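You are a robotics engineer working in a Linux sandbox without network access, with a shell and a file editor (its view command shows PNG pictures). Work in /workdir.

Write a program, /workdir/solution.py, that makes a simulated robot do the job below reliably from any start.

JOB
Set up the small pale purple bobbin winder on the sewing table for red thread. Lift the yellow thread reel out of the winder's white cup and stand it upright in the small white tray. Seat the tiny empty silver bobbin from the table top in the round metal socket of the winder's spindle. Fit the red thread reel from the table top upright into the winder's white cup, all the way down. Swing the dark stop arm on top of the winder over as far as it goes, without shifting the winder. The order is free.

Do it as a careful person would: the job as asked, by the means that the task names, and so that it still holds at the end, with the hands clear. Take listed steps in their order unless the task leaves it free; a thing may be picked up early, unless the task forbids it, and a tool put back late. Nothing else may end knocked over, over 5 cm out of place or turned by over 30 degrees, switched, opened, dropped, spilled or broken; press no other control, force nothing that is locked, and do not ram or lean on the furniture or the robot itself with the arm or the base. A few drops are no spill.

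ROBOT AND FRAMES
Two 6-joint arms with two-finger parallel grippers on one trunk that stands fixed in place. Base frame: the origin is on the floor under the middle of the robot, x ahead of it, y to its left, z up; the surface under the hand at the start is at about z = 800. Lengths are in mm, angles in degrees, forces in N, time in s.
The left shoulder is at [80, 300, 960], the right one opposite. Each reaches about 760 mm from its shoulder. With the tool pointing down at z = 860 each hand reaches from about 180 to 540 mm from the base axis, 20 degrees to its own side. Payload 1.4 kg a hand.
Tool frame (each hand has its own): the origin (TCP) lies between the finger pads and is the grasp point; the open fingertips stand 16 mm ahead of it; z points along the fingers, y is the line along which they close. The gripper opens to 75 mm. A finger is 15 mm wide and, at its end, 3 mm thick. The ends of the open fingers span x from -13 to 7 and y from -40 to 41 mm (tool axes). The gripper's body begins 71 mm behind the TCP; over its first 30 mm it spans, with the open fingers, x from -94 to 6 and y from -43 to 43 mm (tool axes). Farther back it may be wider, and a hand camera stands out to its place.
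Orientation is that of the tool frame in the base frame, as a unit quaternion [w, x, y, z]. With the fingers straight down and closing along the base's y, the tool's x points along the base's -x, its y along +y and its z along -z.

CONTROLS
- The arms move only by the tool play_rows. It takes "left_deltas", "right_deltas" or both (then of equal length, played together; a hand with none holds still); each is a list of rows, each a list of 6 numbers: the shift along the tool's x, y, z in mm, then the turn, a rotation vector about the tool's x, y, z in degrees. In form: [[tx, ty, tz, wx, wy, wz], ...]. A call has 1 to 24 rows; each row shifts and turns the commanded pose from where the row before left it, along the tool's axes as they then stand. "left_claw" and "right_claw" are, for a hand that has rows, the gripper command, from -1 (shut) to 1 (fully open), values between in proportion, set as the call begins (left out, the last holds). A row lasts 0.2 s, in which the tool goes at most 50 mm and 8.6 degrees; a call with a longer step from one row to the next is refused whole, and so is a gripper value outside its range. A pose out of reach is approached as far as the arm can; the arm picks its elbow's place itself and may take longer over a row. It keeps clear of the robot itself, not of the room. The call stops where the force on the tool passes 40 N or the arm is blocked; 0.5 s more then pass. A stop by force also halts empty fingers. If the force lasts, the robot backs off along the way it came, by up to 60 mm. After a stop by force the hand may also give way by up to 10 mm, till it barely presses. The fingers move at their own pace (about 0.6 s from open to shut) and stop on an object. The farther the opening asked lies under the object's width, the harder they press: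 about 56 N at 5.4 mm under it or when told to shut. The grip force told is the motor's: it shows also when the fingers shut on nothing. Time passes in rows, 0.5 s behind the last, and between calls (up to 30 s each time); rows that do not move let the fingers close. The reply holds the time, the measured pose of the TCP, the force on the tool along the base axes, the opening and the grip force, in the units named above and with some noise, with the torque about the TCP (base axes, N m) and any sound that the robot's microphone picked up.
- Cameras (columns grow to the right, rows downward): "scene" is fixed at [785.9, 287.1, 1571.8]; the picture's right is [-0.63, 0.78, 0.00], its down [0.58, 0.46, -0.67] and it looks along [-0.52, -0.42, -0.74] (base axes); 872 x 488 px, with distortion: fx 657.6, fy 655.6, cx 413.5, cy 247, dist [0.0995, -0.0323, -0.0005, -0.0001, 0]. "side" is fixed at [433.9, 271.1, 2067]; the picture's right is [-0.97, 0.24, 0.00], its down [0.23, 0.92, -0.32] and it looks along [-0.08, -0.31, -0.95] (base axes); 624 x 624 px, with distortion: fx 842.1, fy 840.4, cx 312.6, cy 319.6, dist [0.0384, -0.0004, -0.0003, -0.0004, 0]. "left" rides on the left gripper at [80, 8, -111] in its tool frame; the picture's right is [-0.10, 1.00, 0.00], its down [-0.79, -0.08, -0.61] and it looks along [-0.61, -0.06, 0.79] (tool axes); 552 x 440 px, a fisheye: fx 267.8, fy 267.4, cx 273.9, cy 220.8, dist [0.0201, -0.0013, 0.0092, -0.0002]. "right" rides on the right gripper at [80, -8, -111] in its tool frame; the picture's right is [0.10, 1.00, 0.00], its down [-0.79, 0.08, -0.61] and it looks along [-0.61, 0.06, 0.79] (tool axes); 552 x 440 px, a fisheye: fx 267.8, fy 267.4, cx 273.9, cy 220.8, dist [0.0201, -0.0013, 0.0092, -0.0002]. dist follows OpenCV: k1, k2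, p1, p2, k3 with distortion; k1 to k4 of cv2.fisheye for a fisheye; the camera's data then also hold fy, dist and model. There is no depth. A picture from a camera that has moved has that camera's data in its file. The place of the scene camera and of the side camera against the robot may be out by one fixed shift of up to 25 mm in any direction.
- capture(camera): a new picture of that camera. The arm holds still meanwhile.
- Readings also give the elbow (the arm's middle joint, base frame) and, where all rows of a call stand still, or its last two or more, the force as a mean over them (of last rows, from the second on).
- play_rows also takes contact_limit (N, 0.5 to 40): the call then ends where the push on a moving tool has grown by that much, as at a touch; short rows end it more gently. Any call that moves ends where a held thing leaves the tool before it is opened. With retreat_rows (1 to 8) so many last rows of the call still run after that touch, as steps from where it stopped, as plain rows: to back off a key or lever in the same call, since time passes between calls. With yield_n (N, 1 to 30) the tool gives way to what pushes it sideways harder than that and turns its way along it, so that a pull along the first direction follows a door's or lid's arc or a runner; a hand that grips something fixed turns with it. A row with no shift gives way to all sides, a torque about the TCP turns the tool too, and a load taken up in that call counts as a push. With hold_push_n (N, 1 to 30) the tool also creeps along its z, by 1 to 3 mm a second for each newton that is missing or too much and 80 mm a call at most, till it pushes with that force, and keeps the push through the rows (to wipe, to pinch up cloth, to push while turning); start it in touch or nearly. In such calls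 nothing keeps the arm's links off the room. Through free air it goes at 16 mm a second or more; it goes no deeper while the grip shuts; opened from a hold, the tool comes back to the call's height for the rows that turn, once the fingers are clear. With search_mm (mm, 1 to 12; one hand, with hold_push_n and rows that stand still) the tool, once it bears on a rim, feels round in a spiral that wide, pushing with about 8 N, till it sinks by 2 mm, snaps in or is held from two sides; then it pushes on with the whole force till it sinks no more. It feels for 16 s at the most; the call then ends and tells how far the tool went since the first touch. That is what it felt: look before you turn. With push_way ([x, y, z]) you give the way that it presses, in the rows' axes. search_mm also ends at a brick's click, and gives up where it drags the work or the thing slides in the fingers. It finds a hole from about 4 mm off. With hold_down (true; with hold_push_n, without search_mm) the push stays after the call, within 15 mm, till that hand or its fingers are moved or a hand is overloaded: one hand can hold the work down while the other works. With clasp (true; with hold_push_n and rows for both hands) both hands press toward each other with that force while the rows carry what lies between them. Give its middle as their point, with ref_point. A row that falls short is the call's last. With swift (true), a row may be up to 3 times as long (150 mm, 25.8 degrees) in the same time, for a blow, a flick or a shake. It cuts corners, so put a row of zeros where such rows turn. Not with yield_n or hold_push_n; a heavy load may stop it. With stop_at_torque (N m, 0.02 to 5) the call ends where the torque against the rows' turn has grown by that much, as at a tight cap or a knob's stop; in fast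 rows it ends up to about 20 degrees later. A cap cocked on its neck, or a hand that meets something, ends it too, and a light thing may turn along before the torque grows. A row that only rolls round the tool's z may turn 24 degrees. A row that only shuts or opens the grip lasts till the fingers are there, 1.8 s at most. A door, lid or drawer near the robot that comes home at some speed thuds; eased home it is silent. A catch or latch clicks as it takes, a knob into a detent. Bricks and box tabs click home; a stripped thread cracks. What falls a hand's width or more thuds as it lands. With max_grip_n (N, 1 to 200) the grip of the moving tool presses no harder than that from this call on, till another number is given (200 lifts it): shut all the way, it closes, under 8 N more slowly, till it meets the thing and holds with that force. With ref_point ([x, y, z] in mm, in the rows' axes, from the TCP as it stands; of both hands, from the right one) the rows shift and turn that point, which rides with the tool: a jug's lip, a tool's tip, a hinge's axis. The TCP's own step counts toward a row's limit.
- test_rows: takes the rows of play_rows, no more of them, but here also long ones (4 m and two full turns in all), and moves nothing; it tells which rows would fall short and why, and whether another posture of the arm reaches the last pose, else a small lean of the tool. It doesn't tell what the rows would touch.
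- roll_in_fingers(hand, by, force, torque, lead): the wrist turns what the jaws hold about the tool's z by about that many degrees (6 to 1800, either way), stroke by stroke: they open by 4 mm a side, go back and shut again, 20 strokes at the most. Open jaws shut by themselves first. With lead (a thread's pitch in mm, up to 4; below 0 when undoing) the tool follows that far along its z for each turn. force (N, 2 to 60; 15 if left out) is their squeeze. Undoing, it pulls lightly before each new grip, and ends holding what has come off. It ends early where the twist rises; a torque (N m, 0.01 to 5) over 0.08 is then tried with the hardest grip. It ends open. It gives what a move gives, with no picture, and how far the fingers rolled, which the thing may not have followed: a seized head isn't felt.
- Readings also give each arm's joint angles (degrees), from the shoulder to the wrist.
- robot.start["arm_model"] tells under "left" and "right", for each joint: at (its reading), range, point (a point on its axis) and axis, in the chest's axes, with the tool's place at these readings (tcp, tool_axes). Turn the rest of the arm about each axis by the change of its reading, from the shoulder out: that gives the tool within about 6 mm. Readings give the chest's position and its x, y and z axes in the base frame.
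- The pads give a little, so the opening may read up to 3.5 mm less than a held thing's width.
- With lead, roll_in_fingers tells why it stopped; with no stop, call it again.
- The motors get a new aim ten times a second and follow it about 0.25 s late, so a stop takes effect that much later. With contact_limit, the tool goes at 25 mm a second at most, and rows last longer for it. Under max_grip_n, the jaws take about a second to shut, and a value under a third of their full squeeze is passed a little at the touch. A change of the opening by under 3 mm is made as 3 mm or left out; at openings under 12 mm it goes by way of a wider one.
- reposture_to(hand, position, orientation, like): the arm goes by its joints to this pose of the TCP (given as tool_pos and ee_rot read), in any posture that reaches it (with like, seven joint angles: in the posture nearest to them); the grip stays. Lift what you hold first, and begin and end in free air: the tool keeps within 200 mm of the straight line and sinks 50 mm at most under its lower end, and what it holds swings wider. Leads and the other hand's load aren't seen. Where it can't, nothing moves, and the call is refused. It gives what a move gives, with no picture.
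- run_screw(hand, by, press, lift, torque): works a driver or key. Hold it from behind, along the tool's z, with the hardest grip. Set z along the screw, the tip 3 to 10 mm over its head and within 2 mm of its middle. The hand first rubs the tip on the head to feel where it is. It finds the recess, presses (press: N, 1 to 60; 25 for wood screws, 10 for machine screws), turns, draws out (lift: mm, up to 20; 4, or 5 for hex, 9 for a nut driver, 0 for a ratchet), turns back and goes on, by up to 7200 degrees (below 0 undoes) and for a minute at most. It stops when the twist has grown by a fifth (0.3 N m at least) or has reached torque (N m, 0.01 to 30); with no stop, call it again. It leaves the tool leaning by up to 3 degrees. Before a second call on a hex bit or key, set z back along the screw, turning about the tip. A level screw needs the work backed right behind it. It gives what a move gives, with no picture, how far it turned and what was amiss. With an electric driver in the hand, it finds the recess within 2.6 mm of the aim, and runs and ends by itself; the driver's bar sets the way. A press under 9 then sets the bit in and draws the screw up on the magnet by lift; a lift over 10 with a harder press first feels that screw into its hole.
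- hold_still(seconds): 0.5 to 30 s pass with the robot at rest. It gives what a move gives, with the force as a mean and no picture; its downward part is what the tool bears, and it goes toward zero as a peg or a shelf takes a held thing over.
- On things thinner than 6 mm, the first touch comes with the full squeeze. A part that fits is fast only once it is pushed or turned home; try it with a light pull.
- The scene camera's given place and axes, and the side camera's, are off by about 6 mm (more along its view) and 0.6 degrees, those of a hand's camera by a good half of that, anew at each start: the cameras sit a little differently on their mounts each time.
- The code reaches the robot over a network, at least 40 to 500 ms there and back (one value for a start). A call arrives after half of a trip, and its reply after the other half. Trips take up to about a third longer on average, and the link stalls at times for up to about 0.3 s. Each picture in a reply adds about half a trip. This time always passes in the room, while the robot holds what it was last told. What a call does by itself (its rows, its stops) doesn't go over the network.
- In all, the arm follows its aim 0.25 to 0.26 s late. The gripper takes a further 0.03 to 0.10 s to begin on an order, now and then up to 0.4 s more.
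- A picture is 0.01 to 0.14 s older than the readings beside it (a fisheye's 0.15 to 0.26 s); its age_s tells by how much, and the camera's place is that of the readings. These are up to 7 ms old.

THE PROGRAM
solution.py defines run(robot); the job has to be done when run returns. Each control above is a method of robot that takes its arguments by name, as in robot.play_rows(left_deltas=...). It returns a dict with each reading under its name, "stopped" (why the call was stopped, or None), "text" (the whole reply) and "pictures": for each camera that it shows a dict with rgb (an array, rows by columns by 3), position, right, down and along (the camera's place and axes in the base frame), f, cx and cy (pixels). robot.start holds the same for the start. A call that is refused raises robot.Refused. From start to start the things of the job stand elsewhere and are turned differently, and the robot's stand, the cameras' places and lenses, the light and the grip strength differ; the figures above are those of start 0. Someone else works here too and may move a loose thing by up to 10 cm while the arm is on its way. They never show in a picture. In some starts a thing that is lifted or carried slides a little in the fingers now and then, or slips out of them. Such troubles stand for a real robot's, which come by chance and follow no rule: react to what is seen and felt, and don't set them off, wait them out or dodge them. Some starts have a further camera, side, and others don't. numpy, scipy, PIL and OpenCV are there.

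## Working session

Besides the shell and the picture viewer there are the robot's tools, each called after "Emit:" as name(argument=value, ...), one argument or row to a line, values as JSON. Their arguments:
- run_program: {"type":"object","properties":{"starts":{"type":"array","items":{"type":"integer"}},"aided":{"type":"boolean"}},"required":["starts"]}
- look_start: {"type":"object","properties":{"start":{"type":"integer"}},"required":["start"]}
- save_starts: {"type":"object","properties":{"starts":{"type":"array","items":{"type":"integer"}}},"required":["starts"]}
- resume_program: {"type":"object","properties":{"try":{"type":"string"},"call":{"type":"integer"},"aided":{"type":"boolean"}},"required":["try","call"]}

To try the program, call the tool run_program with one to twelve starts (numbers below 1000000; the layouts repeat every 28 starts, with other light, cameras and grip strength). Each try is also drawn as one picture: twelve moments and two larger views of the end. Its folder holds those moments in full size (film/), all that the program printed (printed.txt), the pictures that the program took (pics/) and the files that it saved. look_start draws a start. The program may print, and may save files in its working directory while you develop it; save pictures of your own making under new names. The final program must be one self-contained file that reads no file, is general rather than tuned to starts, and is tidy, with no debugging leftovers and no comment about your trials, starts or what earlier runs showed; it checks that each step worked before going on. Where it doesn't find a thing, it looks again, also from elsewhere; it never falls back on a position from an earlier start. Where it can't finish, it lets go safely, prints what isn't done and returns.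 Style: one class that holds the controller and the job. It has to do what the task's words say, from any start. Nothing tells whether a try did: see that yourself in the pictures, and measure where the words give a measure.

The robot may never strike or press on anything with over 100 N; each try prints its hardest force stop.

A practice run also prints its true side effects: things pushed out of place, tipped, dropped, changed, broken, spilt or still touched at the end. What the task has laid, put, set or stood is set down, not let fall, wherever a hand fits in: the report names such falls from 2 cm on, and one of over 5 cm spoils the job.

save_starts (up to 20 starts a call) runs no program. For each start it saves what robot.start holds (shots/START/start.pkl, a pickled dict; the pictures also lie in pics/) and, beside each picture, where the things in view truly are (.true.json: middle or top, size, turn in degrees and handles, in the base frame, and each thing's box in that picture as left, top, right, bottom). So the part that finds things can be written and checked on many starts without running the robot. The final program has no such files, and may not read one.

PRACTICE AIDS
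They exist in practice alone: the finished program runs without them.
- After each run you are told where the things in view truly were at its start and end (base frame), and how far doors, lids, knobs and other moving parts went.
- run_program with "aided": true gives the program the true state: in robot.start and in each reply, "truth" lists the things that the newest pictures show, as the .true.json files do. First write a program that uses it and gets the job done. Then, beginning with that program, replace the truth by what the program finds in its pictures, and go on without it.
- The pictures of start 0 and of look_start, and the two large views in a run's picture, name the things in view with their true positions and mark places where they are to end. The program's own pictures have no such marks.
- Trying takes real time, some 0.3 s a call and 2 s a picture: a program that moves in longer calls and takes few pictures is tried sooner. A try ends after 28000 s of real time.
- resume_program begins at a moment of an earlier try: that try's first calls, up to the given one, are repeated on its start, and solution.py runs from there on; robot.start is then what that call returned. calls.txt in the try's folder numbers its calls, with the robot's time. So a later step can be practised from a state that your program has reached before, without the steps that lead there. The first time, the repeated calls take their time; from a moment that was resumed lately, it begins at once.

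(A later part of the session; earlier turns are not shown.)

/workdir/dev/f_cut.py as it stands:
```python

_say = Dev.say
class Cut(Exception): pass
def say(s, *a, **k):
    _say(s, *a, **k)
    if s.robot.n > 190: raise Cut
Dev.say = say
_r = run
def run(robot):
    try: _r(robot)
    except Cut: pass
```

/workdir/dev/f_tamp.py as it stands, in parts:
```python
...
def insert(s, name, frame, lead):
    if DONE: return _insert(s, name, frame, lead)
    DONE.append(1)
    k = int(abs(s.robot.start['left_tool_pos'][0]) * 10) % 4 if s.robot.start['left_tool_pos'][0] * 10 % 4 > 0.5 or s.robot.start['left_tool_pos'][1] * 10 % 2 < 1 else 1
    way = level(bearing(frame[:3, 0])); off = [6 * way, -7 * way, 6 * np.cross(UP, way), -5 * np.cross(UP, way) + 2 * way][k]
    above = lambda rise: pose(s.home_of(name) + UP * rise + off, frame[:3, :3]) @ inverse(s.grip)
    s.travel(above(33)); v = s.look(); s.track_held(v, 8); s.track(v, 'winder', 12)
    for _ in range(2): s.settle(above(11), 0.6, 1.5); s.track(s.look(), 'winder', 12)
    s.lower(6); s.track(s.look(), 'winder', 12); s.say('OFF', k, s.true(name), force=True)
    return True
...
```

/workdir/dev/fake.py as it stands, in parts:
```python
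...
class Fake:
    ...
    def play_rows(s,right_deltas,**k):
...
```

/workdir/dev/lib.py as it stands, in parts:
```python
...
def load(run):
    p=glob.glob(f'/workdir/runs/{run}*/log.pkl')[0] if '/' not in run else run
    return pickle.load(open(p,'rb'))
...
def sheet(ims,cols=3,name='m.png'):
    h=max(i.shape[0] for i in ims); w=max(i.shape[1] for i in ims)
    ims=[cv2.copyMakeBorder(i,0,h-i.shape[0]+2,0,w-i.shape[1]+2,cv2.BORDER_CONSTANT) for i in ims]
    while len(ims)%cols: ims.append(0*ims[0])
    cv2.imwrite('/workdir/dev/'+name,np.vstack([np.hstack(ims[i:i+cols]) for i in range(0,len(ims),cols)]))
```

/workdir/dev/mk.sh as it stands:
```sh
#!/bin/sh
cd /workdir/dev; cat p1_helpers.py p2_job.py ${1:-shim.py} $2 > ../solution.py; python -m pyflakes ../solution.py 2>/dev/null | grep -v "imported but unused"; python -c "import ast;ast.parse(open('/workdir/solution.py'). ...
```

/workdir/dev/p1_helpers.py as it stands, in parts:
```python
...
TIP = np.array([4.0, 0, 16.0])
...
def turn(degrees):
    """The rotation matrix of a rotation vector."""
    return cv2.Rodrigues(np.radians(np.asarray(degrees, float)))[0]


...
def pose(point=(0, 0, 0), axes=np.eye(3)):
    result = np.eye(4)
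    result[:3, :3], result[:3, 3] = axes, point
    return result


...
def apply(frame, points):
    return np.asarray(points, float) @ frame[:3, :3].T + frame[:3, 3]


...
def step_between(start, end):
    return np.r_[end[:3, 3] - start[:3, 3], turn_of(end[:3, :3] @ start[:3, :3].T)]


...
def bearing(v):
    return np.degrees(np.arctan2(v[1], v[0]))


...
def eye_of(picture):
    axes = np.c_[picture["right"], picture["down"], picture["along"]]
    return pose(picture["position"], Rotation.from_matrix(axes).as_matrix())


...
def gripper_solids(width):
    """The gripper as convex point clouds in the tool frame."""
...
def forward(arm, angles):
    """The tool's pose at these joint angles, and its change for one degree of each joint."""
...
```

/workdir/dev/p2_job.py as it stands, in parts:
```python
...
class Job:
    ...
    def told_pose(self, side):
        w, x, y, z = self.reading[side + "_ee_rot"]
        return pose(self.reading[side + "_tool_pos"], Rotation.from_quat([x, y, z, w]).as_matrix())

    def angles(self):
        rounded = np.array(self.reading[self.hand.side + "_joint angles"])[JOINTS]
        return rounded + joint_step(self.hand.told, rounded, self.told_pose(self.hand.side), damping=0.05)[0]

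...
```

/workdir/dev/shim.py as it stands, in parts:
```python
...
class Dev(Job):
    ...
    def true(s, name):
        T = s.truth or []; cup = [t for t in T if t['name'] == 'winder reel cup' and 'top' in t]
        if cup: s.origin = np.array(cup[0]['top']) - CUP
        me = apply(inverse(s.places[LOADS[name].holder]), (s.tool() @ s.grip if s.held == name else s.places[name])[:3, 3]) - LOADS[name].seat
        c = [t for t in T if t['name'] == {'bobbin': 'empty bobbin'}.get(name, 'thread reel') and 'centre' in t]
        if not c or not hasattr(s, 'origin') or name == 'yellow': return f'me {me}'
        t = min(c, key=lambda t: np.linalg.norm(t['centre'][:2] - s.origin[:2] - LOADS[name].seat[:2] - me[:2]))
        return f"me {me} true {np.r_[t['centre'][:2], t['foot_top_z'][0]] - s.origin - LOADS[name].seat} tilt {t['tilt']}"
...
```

View /workdir/dev/m.png

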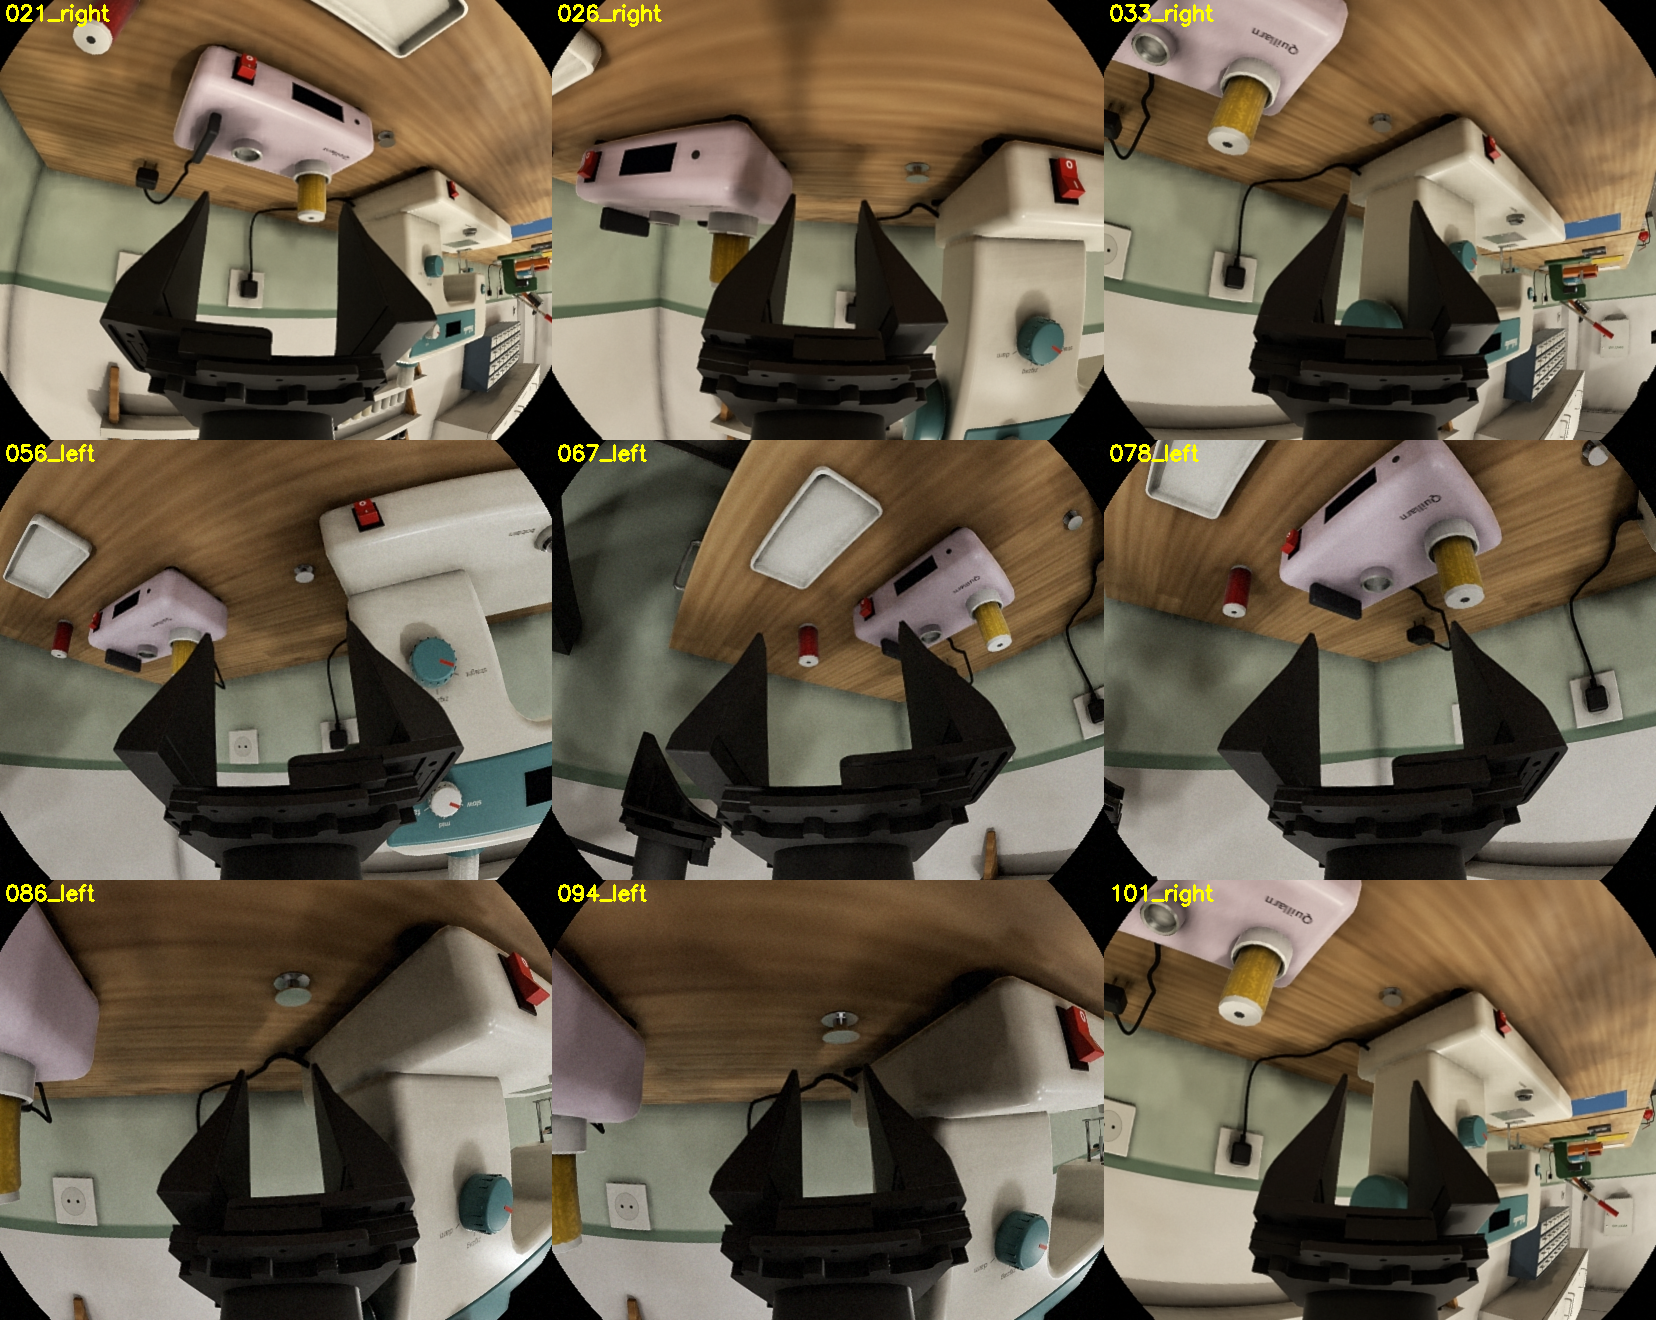

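View /workdir/runs/029_start111/film/01_50s.png

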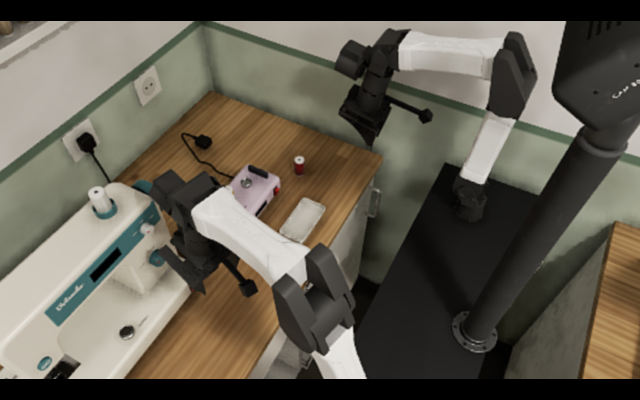

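```bash
cd /workdir/dev; ls ../shots | head -40 | tr '\n' ' '; python - <<'E'
import json,glob
f=sorted(glob.glob('/workdir/shots/*/pics/*scene.true.json'))[0]; print(f)
J=json.load(open(f))
for t in (J if isinstance(J,list) else J.get('things',J)):
    if 'sewing' in t['name']: print(t)
E
cat > f_resume.py <<'E'

_run0 = run
class Fresh:
    def __init__(s, robot):
        s.r = robot; s.Refused = robot.Refused
        old = pickle.load(open('/workdir/shots/%d/start.pkl' % RESUMED, 'rb'))
        r = robot.play_rows(left_deltas=[[0.0] * 6] * 2, right_deltas=[[0.0] * 6] * 2, left_claw=1, right_claw=1)
        pics = {k: robot.capture(camera=k)['pictures'][k] for k in ('left', 'right')}
        s.start = {**old, **r, 'pictures': pics}
    def __getattr__(s, k): return getattr(s.r, k)
_init = Dev.__init__
def init(s, robot):
    _init(s, robot)
    for side in ('right', 'left'):
        s.hand = s.hands[side]; s.hand.aim = s.angles()
Dev.__init__ = init
def run(robot): _run0(Fresh(robot))
RESUMED = 111
E
cat f_cut.py f_resume.py | sed 's/n > 190/n > 110/' > f_tmp.py; ./mk.sh shim.py f_tmp.py
```

```text
0 1 10 11 12 13 14 15 16 17 18 19 2 20 21 22 23 24 25 26 27 28 29 3 30 31 32 33 34 35 36 37 38 39 4 5 6 7 8 9 /workdir/shots/0/pics/000_scene.true.json
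{'name': 'sewing machine power switch', 'centre': [535.0, 190.0, 832.0], 'handles': [[531.0, 190.0, 832.0]], 'moves': 'turns', 'axis': [0.0, 1.0, 0.0], 'pivot': [538.0, 190.0, 833.0], 'now': -0.0, 'shut_open': [0.0, 24.0]}
{'name': 'sewing machine stitch dial', 'centre': [590.0, 210.0, 940.0], 'handles': [[588.0, 210.0, 940.0]], 'moves': 'turns', 'axis': [1.0, 0.0, 0.0], 'pivot': [600.0, 210.0, 940.0], 'now': -60.0, 'shut_open': [-60.0, 60.0]}
{'name': 'sewing machine', 'centre': [642.0, 378.0, 953.0], 'size': [464.0, 204.0, 306.0], 'yaw': -90.0, 'tilt': 0, 'foot_top_z': [800.0, 1106.0], 'box': [391, 460, 488, 499]}
{'name': 'sewing machine speed dial', 'centre': [590.0, 205.0, 1040.0], 'handles': [[589.0, 205.0, 1040.0]], 'moves': 'turns', 'axis': [1.0, 0.0, 0.0], 'pivot': [598.0, 205.0, 1040.0], 'now': -60.0, 'shut_open': [-60.0, 60.0], 'box': [476, 486, 499, 499]}
```

Emit:
save_starts(
  starts=[111],
)

```text
shots/111: start.pkl, pics/000_scene.true.json, pics/000_right.true.json, pics/000_left.true.json, pics/000_side.true.json
```

Emit:
resume_program(
  try="029_start111",
  call=29,
  aided=true,
)

```text
start 111: the program ran to its end; ended at 218 s after 114 calls; force stops 1, the hardest at 40 N; side effects: none; picture: runs/032_start111/film.png
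truly, at the start (base frame, mm): thread reel middle [590.0, -35.0, 883.0], turned 90.0 degrees; bobbin tray top [420.0, -110.0, 803.0], turned 90.0 degrees; empty bobbin middle [547.0, 45.0, 806.0], turned -93.0 degrees; winder spindle top [590.0, -110.0, 858.0], turned -90.0 degrees; thread reel middle [512.0, -254.0, 828.0], turned -147.0 degrees; winder reel cup top [590.0, -35.0, 855.0], turned -90.0 degrees; bobbin winder stop arm middle [580.0, -153.0, 867.0], turned to 0.0 degrees (shut 0.0, open 25.0); sewing machine power switch middle [535.0, 190.0, 832.0], turned to -0.0 degrees (shut 0.0, open 24.0); wound bobbin middle [575.0, 350.0, 866.0], turned 90.0 degrees; bobbin winder power switch middle [520.0, -145.0, 829.0], turned to -0.0 degrees (shut 0.0, open 24.0); bobbin tray middle [420.0, -110.0, 807.0], turned 90.0 degrees; sewing machine stitch dial middle [590.0, 210.0, 940.0], turned to -60.0 degrees (shut -60.0, open 60.0); sewing machine middle [642.0, 378.0, 953.0], turned -90.0 degrees; sewing machine speed dial middle [590.0, 205.0, 1040.0], turned to -60.0 degrees (shut -60.0, open 60.0); bobbin winder spindle middle [590.0, -110.0, 858.0], turned to -0.0 degrees (shut 0.0, open 360.0); sewing machine start key middle [598.0, 480.0, 975.0], slid to -0.0 (shut 0.0, open 3.0)
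truly, at the end (base frame, mm): thread reel middle [590.0, -35.0, 883.0], turned 90.0 degrees; bobbin tray top [420.0, -110.0, 803.0], turned 90.0 degrees; empty bobbin middle [621.0, 108.0, 806.0], turned -92.0 degrees; winder spindle top [590.0, -110.0, 858.0], turned -90.0 degrees; thread reel middle [512.0, -254.0, 828.0], turned -147.0 degrees; winder reel cup top [590.0, -35.0, 855.0], turned -90.0 degrees; bobbin winder stop arm middle [580.0, -153.0, 867.0], turned to 0.0 degrees (shut 0.0, open 25.0); bobbin tray middle [420.0, -110.0, 807.0], turned 90.0 degrees; bobbin winder power switch middle [520.0, -145.0, 829.0], turned to -0.0 degrees (shut 0.0, open 24.0); sewing machine start key middle [598.0, 480.0, 975.0], slid to -0.0 (shut 0.0, open 3.0); wound bobbin middle [575.0, 350.0, 866.0], turned 90.0 degrees; bobbin winder spindle middle [590.0, -110.0, 858.0], turned to -0.0 degrees (shut 0.0, open 360.0); sewing machine needle bar middle [638.0, 480.0, 917.0], slid to -0.0 (shut 0.0, open 18.0); bobbin winder middle [580.0, -90.0, 834.0], turned -90.0 degrees; sewing machine power switch middle [535.0, 190.0, 832.0], turned to -0.0 degrees (shut 0.0, open 24.0); sewing machine middle [642.0, 378.0, 953.0], turned -90.0 degrees
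truly, parts that move: bobbin winder stop arm turns from 0 (shut) to 25 (open) degrees: 0 at the start, 0 to 0 on the way, 0 at the end; sewing machine power switch turns from 0 (shut) to 24 (open) degrees: -0 at the start, -0 to -0 on the way, -0 at the end; bobbin winder power switch turns from 0 (shut) to 24 (open) degrees: -0 at the start, -0 to -0 on the way, -0 at the end; sewing machine stitch dial turns from -60 (shut) to 60 (open) degrees: -60 at the start, -60 to -60 on the way, -60 at the end; sewing machine speed dial turns from -60 (shut) to 60 (open) degrees: -60 at the start, -60 to -60 on the way, -60 at the end; bobbin winder spindle turns from 0 (shut) to 360 (open) degrees: -0 at the start, -0 to -0 on the way, -0 at the end; sewing machine start key slides from 0 (shut) to 3 (open) mm: -0 at the start, -0 to -0 on the way, -0 at the end; sewing machine needle bar slides from 0 (shut) to 18 (open) mm: -0 at the start, -0 to -0 on the way, -0 at the end
[65 v19 t153] < pick bobbin False
[94 v28 t193] STOPPED stopped in row 14 (left hand): the force on the tool passed its limit at 40 N (the readings are from after the stop); the commanded pose is now the measured one
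[108 v30 t212] < pick bobbin False
```

```bash
cd /workdir/dev; sed -E 's/ +/ /g' ../runs/032_start111/say.txt | cut -c1-170; cat > y1.py <<'E'
exec(open('lib.py').read())
L=load('032')
for i,m in enumerate(L['moves']):
    H=L['hands'][m['side']]
    if m['side']=='left':
        T=forward(H['arm'],m['q'])[0]; G=forward(H['arm'],m['path'][-1])[0]
        print(m['n'],m['q'].round(0),'tip',apply(T,TIP).round(0),'miss',step_between(G,T).round(1),np.round(m['force'],0))
room=L['room']; im=np.clip(room,0,255).astype(np.uint8); im=cv2.cvtColor(im,cv2.COLOR_GRAY2BGR); im[room==0]=(0,0,255); im[(L['bare']==0)&(room>0)]//=2
im=cv2.resize(im,None,fx=2,fy=2,interpolation=0)
def P(x,y): return (int(y+580),int(x-200))
cv2.rectangle(im,P(540,146),P(744,610),(0,255,0),1); cv2.rectangle(im,P(525,-180),P(635,0),(0,255,0),1); cv2.circle(im,P(621,108),10,(255,255,0),1)
cv2.imwrite('m.png',im[::-1,::-1])
E
python y1.py
```

```text
[18 v5 t67] spot yellow none
[18 v5 t67] spot yellow none
[18 v5 t67] spot yellow [585.4 -31.7 854.9] lean 0 0.9 43 364
[18 v5 t67] spot yellow [585.9 -31.1 854.9] lean 0 0.92 44 363
[18 v5 t67] spot yellow [587.4 -32.5 855.3] lean 0 0.96 46 290
[18 v5 t67] spot tray [ 417.7 -108.7 799.3] lean 0 0.67 43 372
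[18 v5 t67] spot tray none
[18 v5 t67] spot tray [ 416.9 -106. 799.2] lean 0 0.88 56 304
[18 v5 t67] spot tray [ 416.4 -105.7 799.2] lean 0 0.96 49 304
[18 v5 t67] spot tray none
[18 v5 t67] spot red [ 506.4 -254.2 799.6] lean 0 0.76 56 372
[18 v5 t67] spot red [ 507.8 -250.4 799.8] lean 0 0.73 54 341
[18 v5 t67] spot red [ 508.5 -249.9 799.8] lean 0 0.74 55 341
[18 v5 t67] spot red [ 507.7 -249.7 799.9] lean 0 0.88 36 382
[18 v5 t67] spot red [ 508.3 -251.2 800. ] lean 0 0.84 43 238
[18 v5 t67] spot bobbin none
[18 v5 t67] spot bobbin [614.2 110.1 800. ] lean 0 0.83 52 540
[18 v5 t67] spot bobbin [615. 111. 800.] lean 0 0.9 55 486
[18 v5 t67] spot bobbin [616.6 112.3 800. ] lean 0 0.88 43 463
[18 v5 t67] spot bobbin none
[18 v5 t67] cal True [ 0. -0.2 0.4 0.9 -1. -1.1] -434.0
[18 v5 t67] > free_hand
[18 v5 t67] < free_hand None
[18 v5 t67] plan bobbin right None
[18 v5 t67] > fetch bobbin
[48 v15 t125] spot yellow [570.9 -39.9 854.9] lean 0 0.88 42 516
[48 v15 t125] spot yellow none
[48 v15 t125] spot yellow [573.3 -41.9 854.9] lean 0 0.75 36 388
[48 v15 t125] spot yellow none
[48 v15 t125] spot yellow none
[48 v15 t125] spot yellow none
[48 v15 t125] spot yellow none
[48 v15 t125] spot yellow [573.6 -41.9 855. ] lean 0 0.98 47 309
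[48 v15 t125] spot yellow [573. -36.8 854.9] lean 0 0.9 43 549
[48 v15 t125] spot tray [ 401.9 -116.1 799.3] lean 0 0.71 45 521
[48 v15 t125] spot tray [ 402.4 -116.8 799.2] lean 0 0.92 59 463
[48 v15 t125] spot tray [ 403.8 -119. 799. ] lean 0 0.98 63 409
[48 v15 t125] spot tray [ 405. -120.8 799.3] lean 0 0.88 51 366
[48 v15 t125] spot tray [ 406. -115.8 799.7] lean 0 0.98 63 352
[48 v15 t125] spot tray [ 403.2 -121.8 799.8] lean 0 0.95 37 447
[48 v15 t125] spot tray [ 406.1 -123.6 799.8] lean 0 1.0 64 374
[48 v15 t125] spot tray [ 406.2 -118. 799.2] lean 0 0.91 58 273
[48 v15 t125] spot tray [ 404.3 -115.7 799.7] lean 0 0.74 32 547
[48 v15 t125] spot red [ 490.3 -258.3 799.8] lean 0 0.97 71 668
[48 v15 t125] spot red [ 491.5 -260.5 799.8] lean 0 0.85 63 599
[48 v15 t125] spot red [ 493.8 -263.2 799.9] lean 0 0.88 65 537
[48 v15 t125] spot red [ 495.2 -266.8 800. ] lean 0 0.92 33 490
[48 v15 t125] spot red [ 497.4 -261. 800. ] lean 0 0.91 67 495
[48 v15 t125] spot red [ 494.1 -266.1 800.1] lean 0 0.92 45 593
[48 v15 t125] spot red [ 496.9 -271.4 800.4] lean 0 0.97 72 523
[48 v15 t125] spot red [ 496.9 -264. 799.9] lean 0 0.99 73 398
[48 v15 t125] spot red none
[48 v15 t125] spot bobbin none
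[48 v15 t125] spot bobbin [605.1 100.2 799.9] lean 0 0.92 54 427
[48 v15 t125] spot bobbin [605.7 99.5 799.9] lean 0 0.9 46 396
[48 v15 t125] spot bobbin [605.2 96.5 800. ] lean 0 0.95 54 414
[48 v15 t125] spot bobbin [609.7 103.6 799.8] lean 0 0.9 55 312
[48 v15 t125] spot bobbin none
[48 v15 t125] spot bobbin [605. 95.7 800.1] lean 0 0.91 59 442
[48 v15 t125] spot bobbin [604.3 98. 800. ] lean 0 0.98 60 369
[48 v15 t125] spot bobbin [ 571.3 -109. 854.6] lean 0 0.75 50 598
[48 v15 t125] cal True [ 0. 1.1 -0.5 3.8 -0.5 -0.2] -434.0
[48 v15 t125] > find bobbin
[50 v16 t132] spot bobbin [ 568.6 -111.1 854.6] lean 0 0.72 48 598
[53 v17 t138] spot bobbin [610.6 97.3 800.1] lean 0 1.0 35 283
[53 v17 t138] < find bobbin True
[53 v17 t138] > move_out bobbin
[53 v17 t138] resting bobbin False angle 44 [460. 40. 805.8] lean 0
[53 v17 t138] > pick bobbin
[58 v18 t146] track bobbin True [609.9 108. 798.9] [-0.6 10.7 -1.1] (0.94, 59) lean 0 
[63 v18 t152] settle 5 [ 1.5 -5.1 1.2 -0.5 -0.6 -0.8] False
[65 v19 t153] < pick bobbin False
[65 v19 t153] > free_hand False
[65 v19 t153] < free_hand None
[65 v19 t153] < move_out bobbin True
[66 v19 t158] < fetch bobbin True
[66 v19 t158] > free_hand
[66 v19 t158] < free_hand None
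[66 v19 t158] > find bobbin
[68 v20 t159] spot bobbin none
[71 v21 t162] spot bobbin none
[74 v22 t166] spot bobbin [614.6 111.4 800. ] lean 0 0.86 54 537
[77 v23 t171] spot bobbin [618.6 115.9 800.3] lean 0 0.82 50 306
[77 v23 t171] < find bobbin True
[77 v23 t171] plan bobbin right None
[77 v23 t171] > fetch bobbin
[78 v23 t176] > find bobbin
[80 v24 t176] spot bobbin none
[83 v25 t180] spot bobbin none
[86 v26 t184] spot bobbin none
[89 v27 t187] spot bobbin [605.9 100. 800. ] lean 0 0.96 55 392
[92 v28 t191] spot bobbin [609.2 103.4 800. ] lean 0 0.81 51 342
[92 v28 t191] < find bobbin True
[92 v28 t191] > move_out bobbin
[92 v28 t191] resting bobbin False angle 44 [460. 40. 805.8] lean 0
[92 v28 t191] > pick bobbin
[94 v28 t193] STOPPED stopped in row 14 (left hand): the force on the tool passed its limit at 40 N (the readings are from after the stop); the commanded pose is now the 
[103 v28 t208] settle 9 [-0.4 -1.9 1.9 -0.9 0.9 -0.9] True
[105 v29 t209] track bobbin True [610.3 109. 798.1] [ 1.2 5.6 -1.9] (0.98, 62) lean 0 
[106 v29 t211] settle 1 [ 6.5 -7.3 12.2 -1. -1.9 -1. ] False
[108 v30 t212] < pick bobbin False
[108 v30 t212] > free_hand False
[108 v30 t212] < free_hand None
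[108 v30 t212] < move_out bobbin True
[109 v30 t217] < fetch bobbin True
[109 v30 t217] > free_hand
[109 v30 t217] < free_hand None
[109 v30 t217] > find bobbin
[111 v31 t218] spot bobbin none
1 [-29.  -4. 106.  68.  90.  -0.] tip [266. 415. 968.] miss [ 2.  -0.9 -0.7  0.2 -0.  -0.9] [-1. -1. -2.]
20 [ -0.   1. 103.  60.  90.   0.] tip [343. 298. 956.] miss [-1.3 -0.3 -0.1 -0.1 -0.1  0.2] [-1.  0. -1.]
25 [15. 20. 75. 70. 90.  0.] tip [412. 204. 981.] miss [-0.3  0.3  1.4  0.1 -0.2  0.2] [-3.  2. -2.]
28 [27. 31. 59. 75. 90.  0.] tip [422. 114. 979.] miss [ 1.8 -0.6  0.1  0.  -0.   0.1] [-2.  2. -2.]
31 [42. 37. 50. 78. 90.  0.] tip [374.  14. 980.] miss [-0.3 -1.   1.7 -0.1 -0.3  0. ] [ 2. -1.  2.]
34 [22. 20. 92. 30. 90. -0.] tip [491. 123. 926.] miss [-0.8 -0.8 -1.   0.5  0.2 -0.6] [ 3. -2.  1.]
37 [ 40.   2. 103.  60.  90.  -0.] tip [278. 116. 956.] miss [ 0.5  0.4 -0.1 -0.2  0.   0.1] [-2.  2. -2.]
40 [ 50.   5. 105.  40.  90.   0.] tip [294.  20. 940.] miss [ 0.5  1.1 -1.   0.2 -0.1  0.2] [ 0. -1. -0.]
43 [48. 38. 59. 53. 90. -0.] tip [394. -78. 941.] miss [-2.3 -2.   3.3 -0.2 -0.3 -0.4] [-6.  6. -3.]
46 [ -8.  -2. 109.  63.  90.   0.] tip [303. 330. 947.] miss [ 0.4 -2.2 -1.4 -0.1 -0.1 -0.1] [-2. -2. -1.]
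51 [39. 54. 35. 51. 91.  0.] tip [524. -71. 939.] miss [ 2.1  2.3  4.3 -0.1 -0.4  0.5] [-11.  10.  -3.]
55 [ 27.  50.  64.  26. 119.  34.] tip [609.  93. 851.] miss [-0.1 -4.1 -0.6 -0.3  0.2 -1.4] [-0. -0.  2.]
56 [ 27.  50.  64.  27. 119.  34.] tip [607.  96. 850.] miss [-1.7 -1.  -0.7  0.4  0.2 -0.3] [-4.  1. -1.]
59 [ 26.  51.  69.  20. 119.  34.] tip [611. 102. 828.] miss [ 2.3 -5.8  4.8 -0.3 -0.6 -0.7] [-1. -2.  2.]
60 [ 26.  51.  70.  19. 119.  34.] tip [611. 102. 826.] miss [ 2.8 -5.4  2.5 -0.5 -1.  -0.8] [ 5. -6.  0.]
61 [ 26.  51.  70.  19. 119.  34.] tip [610. 102. 825.] miss [ 1.2 -5.5  1.5 -0.5 -0.5 -0.8] [-4.  0. -1.]
62 [ 26.  51.  70.  19. 119.  34.] tip [610. 102. 825.] miss [ 1.5 -5.3  1.5 -0.5 -0.7 -0.8] [ 1. -2.  0.]
63 [ 26.  51.  70.  19. 119.  34.] tip [610. 102. 825.] miss [ 1.5 -5.1  1.2 -0.5 -0.6 -0.8] [-3. -2.  1.]
66 [-30.  -5. 107.  64.  91.   1.] tip [278. 424. 969.] miss [ 1.2 -0.6 -1.1 -0.1  0.3  0.2] [ 0. -2. -2.]
81 [ -0.   1. 103.  57.  90.   1.] tip [360. 302. 960.] miss [-0.3  1.7  0.1 -0.2  0.3  0.9] [-1.  1. -1.]
84 [15. 19. 76. 66. 91.  0.] tip [427. 204. 987.] miss [ 0.1  2.4  2.4  0.  -0.3  0.3] [1. 0. 1.]
87 [27. 29. 61. 70. 91.  0.] tip [434. 109. 986.] miss [-0.1 -0.1  0.8 -0.1 -0.3 -0. ] [-4.  3. -2.]
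90 [ 20.  11. 104.  26.  90.  -0.] tip [465. 150. 932.] miss [ 0.2 -1.5 -2.5  0.3  0.3 -0.5] [ 3. -2.  0.]
94 [ 28.  45.  58.  44. 126.  39.] tip [576. 116. 913.] miss [-30.6  11.4  62.1   5.3   2.4   4.2] [ 3. -3.  0.]
95 [ 26.  50.  63.  27. 119.  36.] tip [613.  99. 858.] miss [ 5.5 -3.8  6.4 -1.3 -0.6 -0.2] [-2. -1.  1.]
96 [ 26.  50.  64.  25. 118.  35.] tip [616.  98. 858.] miss [ 7.8 -4.7  6.4 -1.9 -1.2 -0.6] [ 6. -4.  0.]
97 [ 26.  49.  65.  25. 118.  35.] tip [613.  98. 856.] miss [ 5.  -4.7  4.7 -1.5 -0.8 -0.7] [10. -5.  0.]
98 [ 26.  50.  65.  26. 119.  35.] tip [609. 100. 851.] miss [ 1.3 -2.5  0.  -0.6 -0.1 -0.4] [ 3. -2. -1.]
99 [ 26.  49.  65.  26. 119.  35.] tip [608. 100. 852.] miss [ 0.5 -2.3  0.5 -0.4 -0.1 -0.3] [-1.  0. -3.]
100 [ 26.  49.  65.  26. 118.  35.] tip [608. 100. 852.] miss [ 0.6 -2.3  0.2 -0.2 -0.3 -0.3] [ 4. -4. -1.]
101 [ 26.  49.  65.  27. 118.  35.] tip [606. 101. 853.] miss [-1.6 -1.9  0.8 -0.1  0.3 -0.3] [-3. -0. -3.]
102 [ 26.  49.  65.  27. 118.  35.] tip [606. 101. 853.] miss [-1.1 -1.8 -0.   0.1  0.2 -0.2] [-6.  1. -1.]
103 [ 26.  49.  64.  27. 118.  35.] tip [607. 101. 853.] miss [-0.4 -1.9  0.5 -0.1  0.1 -0.2] [-5.  0. -2.]
106 [ 26.  50.  69.  19. 119.  34.] tip [616. 101. 835.] miss [ 6.5 -7.3 12.2 -1.  -1.9 -1. ] [-1. -3.  3.]
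109 [-31.  -4. 108.  63.  90.  -0.] tip [276. 426. 961.] miss [ 0.   1.6 -9.1 -0.9  0.4  0.2] [ 0. -0. -0.]
```

View /workdir/dev/m.png

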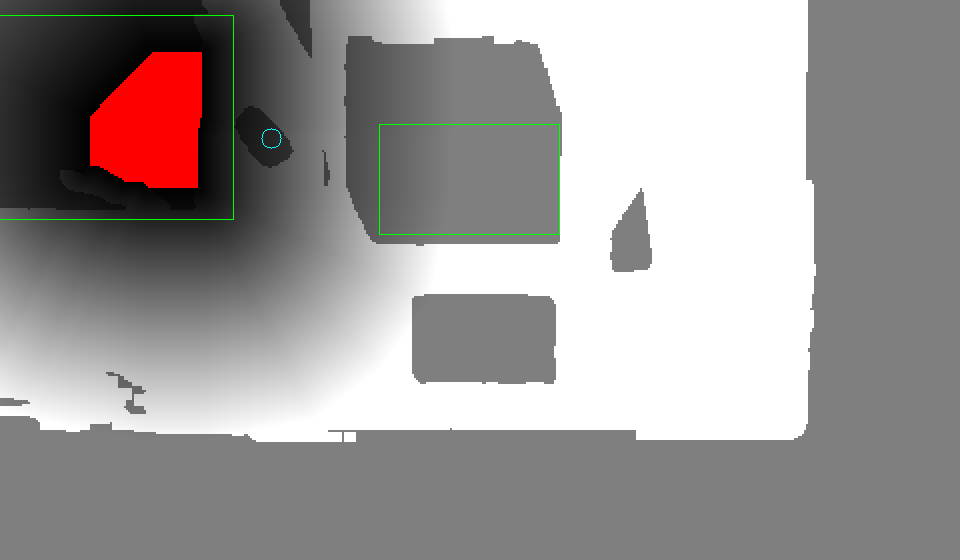

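```bash
cd /workdir/dev; cat > y2.py <<'E'
exec(open('lib.py').read())
L=load('032'); H=L['hands']['left']; arm=H['told']
print(arm['points'],arm['axes'],arm['rest'],arm['limits'],arm['tool'],sep='\n')
def pts(arm,angles):
    frame,P=np.eye(4),[]
    for point,axis,angle in zip(arm['points'],arm['axes'],angles-arm['rest']):
        P.append(apply(frame,point)); s=turn(axis*angle); frame=frame@pose(point-s@point,s)
    return np.array(P),frame@arm['tool']
for m in L['moves']:
    if m['n'] in (63,94,103,106):
        P,T=pts(arm,m['q']); print(m['n'],m['q'].round(1),m['aim'].round(1),'\n',P[2:].round(0).tolist(),'tip',apply(T,TIP).round(0),'head',round(bearing(T[:3,2])), 'corners',apply(T,[(-94,s,z) for s in(-43,43) for z in(-71,-101)]).round(0).tolist())
E
python y2.py; ls ../runs/032_start111/film; cd ../runs/032_start111/film; python - <<'E'
import cv2,glob,numpy as np
fs=sorted(glob.glob('*.png'))[6:]
ims=[cv2.resize(cv2.imread(f)[120:400,0:360],None,fx=1.5,fy=1.5) for f in fs]
for i,f in zip(ims,fs): cv2.putText(i,f,(5,20),0,0.7,(0,255,255),2)
cv2.imwrite('/workdir/dev/m.png',np.vstack([np.hstack(ims[:3]),np.hstack(ims[3:6])]))
E
```

```text
[[  60.   299.9  919.2]
 [  80.   299.8  960.1]
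 [ 198.5  299.  1196. ]
 [ 441.   297.6 1126.4]
 [ 481.2  297.4 1052.8]
 [ 442.   297.4 1017.1]]
[[ 0.    0.   -1.  ]
 [ 0.01  1.    0.  ]
 [ 0.01  1.    0.  ]
 [ 0.01  1.    0.  ]
 [ 1.   -0.01  0.01]
 [-0.01  0.01  1.  ]]
[ 0.35 26.68 93.11 59.64 89.63 -0.28]
[[-144.  -84.   28.  -84.    6. -114.]
 [ 169.  114.  171.   84.  174.  114.]]
[[ -1.     0.01   0.01 399.4 ]
 [  0.01   1.    -0.01 297.  ]
 [ -0.01  -0.01  -1.   885.6 ]
 [  0.     0.     0.     1.  ]]
63 [ 25.9  50.6  69.9  19.  118.6  34.1] [ 24.2  51.6  69.6  21.2 119.7  35.5] 
 [[261.0, 202.0, 1128.0], [479.0, 97.0, 1055.0], [549.0, 63.0, 1025.0], [547.0, 82.0, 975.0]] tip [624.  97. 841.] head 14 corners [[635.0, 64.0, 975.0], [613.0, 59.0, 995.0], [609.0, 146.0, 970.0], [588.0, 141.0, 990.0]]
94 [ 28.1  45.   58.2  44.5 125.9  39.3] [ 28.1  45.   58.2  44.5 125.9  39.3] 
 [[242.0, 203.0, 1147.0], [465.0, 84.0, 1150.0], [529.0, 50.0, 1108.0], [523.0, 76.0, 1063.0]] tip [589. 111. 927.] head 25 corners [[612.0, 68.0, 1056.0], [592.0, 58.0, 1077.0], [578.0, 147.0, 1060.0], [558.0, 137.0, 1081.0]]
103 [ 25.9  49.5  64.4  27.3 118.   35.1] [ 25.   49.3  65.7  27.  119.   35.2] 
 [[258.0, 203.0, 1132.0], [482.0, 95.0, 1087.0], [551.0, 61.0, 1054.0], [548.0, 81.0, 1005.0]] tip [621.  96. 869.] head 14 corners [[636.0, 64.0, 1003.0], [615.0, 58.0, 1023.0], [610.0, 146.0, 997.0], [589.0, 140.0, 1018.0]]
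106 [ 25.8  50.2  68.8  19.2 118.8  34.3] [ 24.8  51.3  71.4  20.  120.7  34.8] 
 [[261.0, 203.0, 1129.0], [480.0, 97.0, 1063.0], [551.0, 63.0, 1034.0], [550.0, 82.0, 984.0]] tip [629.  96. 852.] head 14 corners [[637.0, 64.0, 986.0], [615.0, 59.0, 1006.0], [612.0, 146.0, 979.0], [590.0, 141.0, 999.0]]
00_0s.png
01_17s.png
02_32s.png
03_51s.png
04_62s.png
05_88s.png
06_100s.png
07_125s.png
08_140s.png
09_170s.png
10_190s.png
11_218s.png
```

View /workdir/dev/m.png

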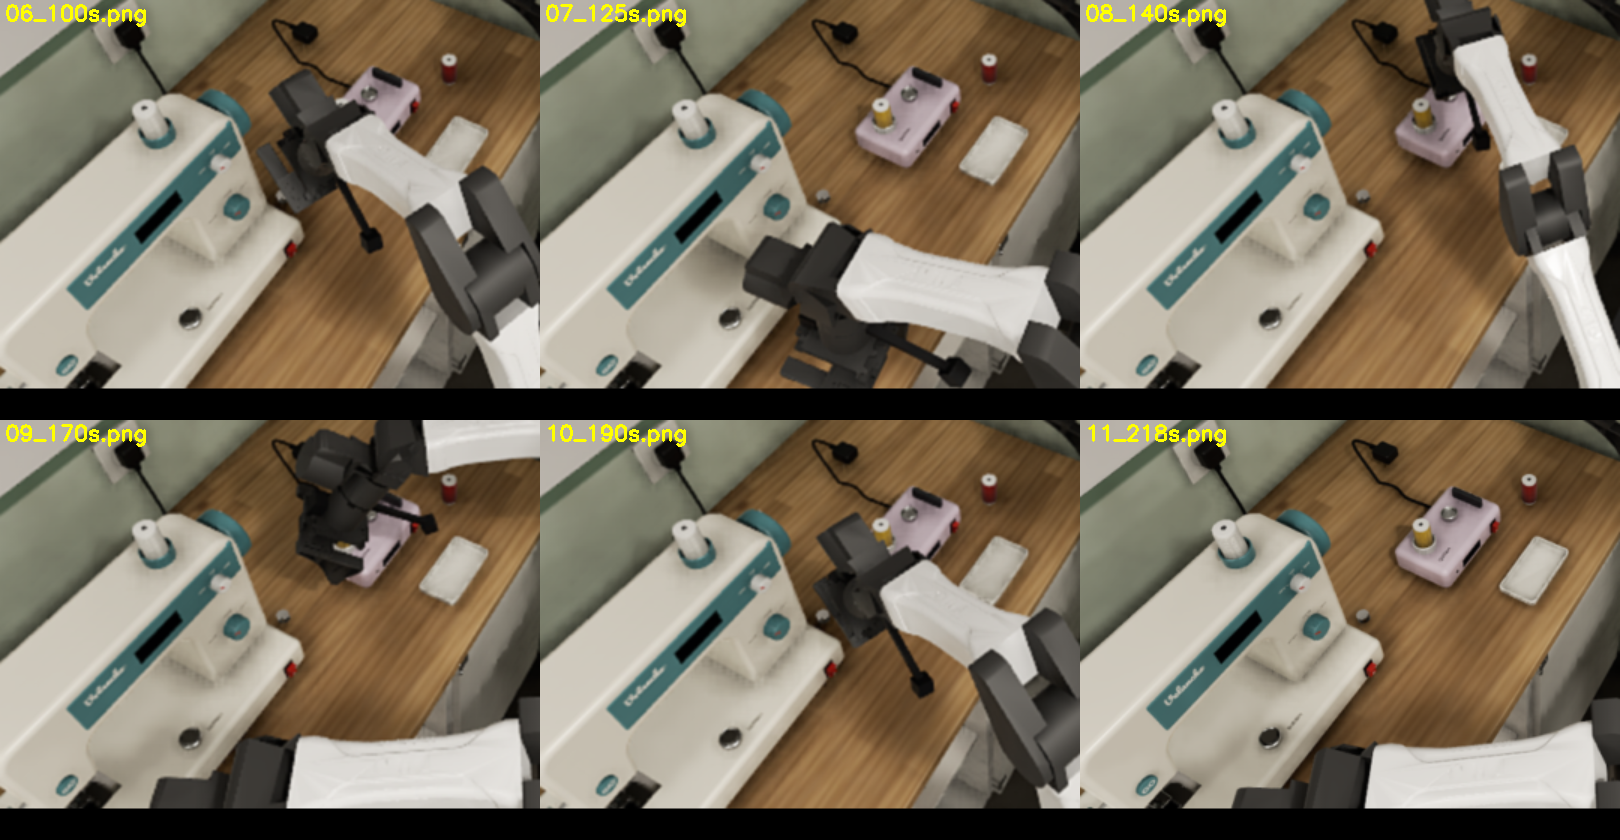

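```bash
cd /workdir/dev; cat > y3.py <<'E'
exec(open('lib.py').read())
import json
def proj(p,P):
    R=np.array([p['right'],p['down'],p['along']]); Q=(np.asarray(P,float)-p['position'])@R.T
    K=np.array([[p['f'],0,p['cx']],[0,p['fy'],p['cy']],[0,0,1]])
    return cv2.projectPoints(Q,np.zeros(3),np.zeros(3),K,np.array(p['dist'],float))[0][:,0]
ims=[]
for s in (111,0,1,2,3,4,5,6,7,8,9,10,11):
    S=pickle.load(open(f'/workdir/shots/{s}/start.pkl','rb'))
    for cam in ('side',):
        if cam not in S['pictures']: continue
        p=S['pictures'][cam]; w,x,y,z=S['left_ee_rot']; T=pose(S['left_tool_pos'],Rotation.from_quat([x,y,z,w]).as_matrix())
        c=proj(p,[T[:3,3]+[0,0,100]])[0]; H,W=p['rgb'].shape[:2]
        print(s,cam,np.round(p['position']),c.round(),W,H)
    p=S['pictures']['scene']; 
    for side in ('left','right'):
        w,x,y,z=S[side+'_ee_rot']; T=pose(S[side+'_tool_pos'],Rotation.from_quat([x,y,z,w]).as_matrix())
        c=proj(p,[T[:3,3]+[30,0,90]])[0]; H,W=p['rgb'].shape[:2]
        if 60<c[0]<W-60 and 60<c[1]<H-60 and len(ims)<12:
            k=3; im=cv2.resize(np.clip(255*(p['rgb'][...,::-1]/255)**0.55,0,255).astype(np.uint8),None,fx=k,fy=k,interpolation=cv2.INTER_CUBIC)
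            for sol in gripper_solids(75):
                cv2.polylines(im,[cv2.convexHull(np.round(proj(p,apply(T,sol))*k+1).astype(np.int32))],True,(0,255,0),1)
            x0,y0=(c*k).astype(int); im=cv2.copyMakeBorder(im,200,200,200,200,0)[y0:y0+400,x0:x0+400].copy(); cv2.putText(im,f'{s}{side} {np.round(p["position"])}',(5,20),0,0.5,(0,255,255),1); ims.append(im)
sheet(ims,4)
E
python y3.py
```

```text
111 side [ 295.  -12. 1699.] [ 21. 389.] 624 624
0 side [ 434.  271. 2067.] [351. 617.] 624 624
1 side [ 761.   86. 1707.] [713. 514.] 624 624
2 side [ 138.   27. 2063.] [ 66. 344.] 624 624
3 side [  82.  -26. 1730.] [ 29. 328.] 624 624
4 side [ 268. -318. 1791.] [204. 110.] 624 624
5 side [ 248.  -82. 2055.] [ 56. 187.] 624 624
6 side [ 383. -319. 1716.] [286.  11.] 624 624
7 side [ 474.   84. 1761.] [478. 607.] 624 624
8 side [ 614. -181. 1747.] [513. 145.] 624 624
9 side [ 168.  248. 1716.] [ 78. 608.] 624 624
10 side [  31.  -72. 2010.] [ 76. 286.] 624 624
11 side [ 152.  126. 1723.] [ 27. 545.] 624 624
```

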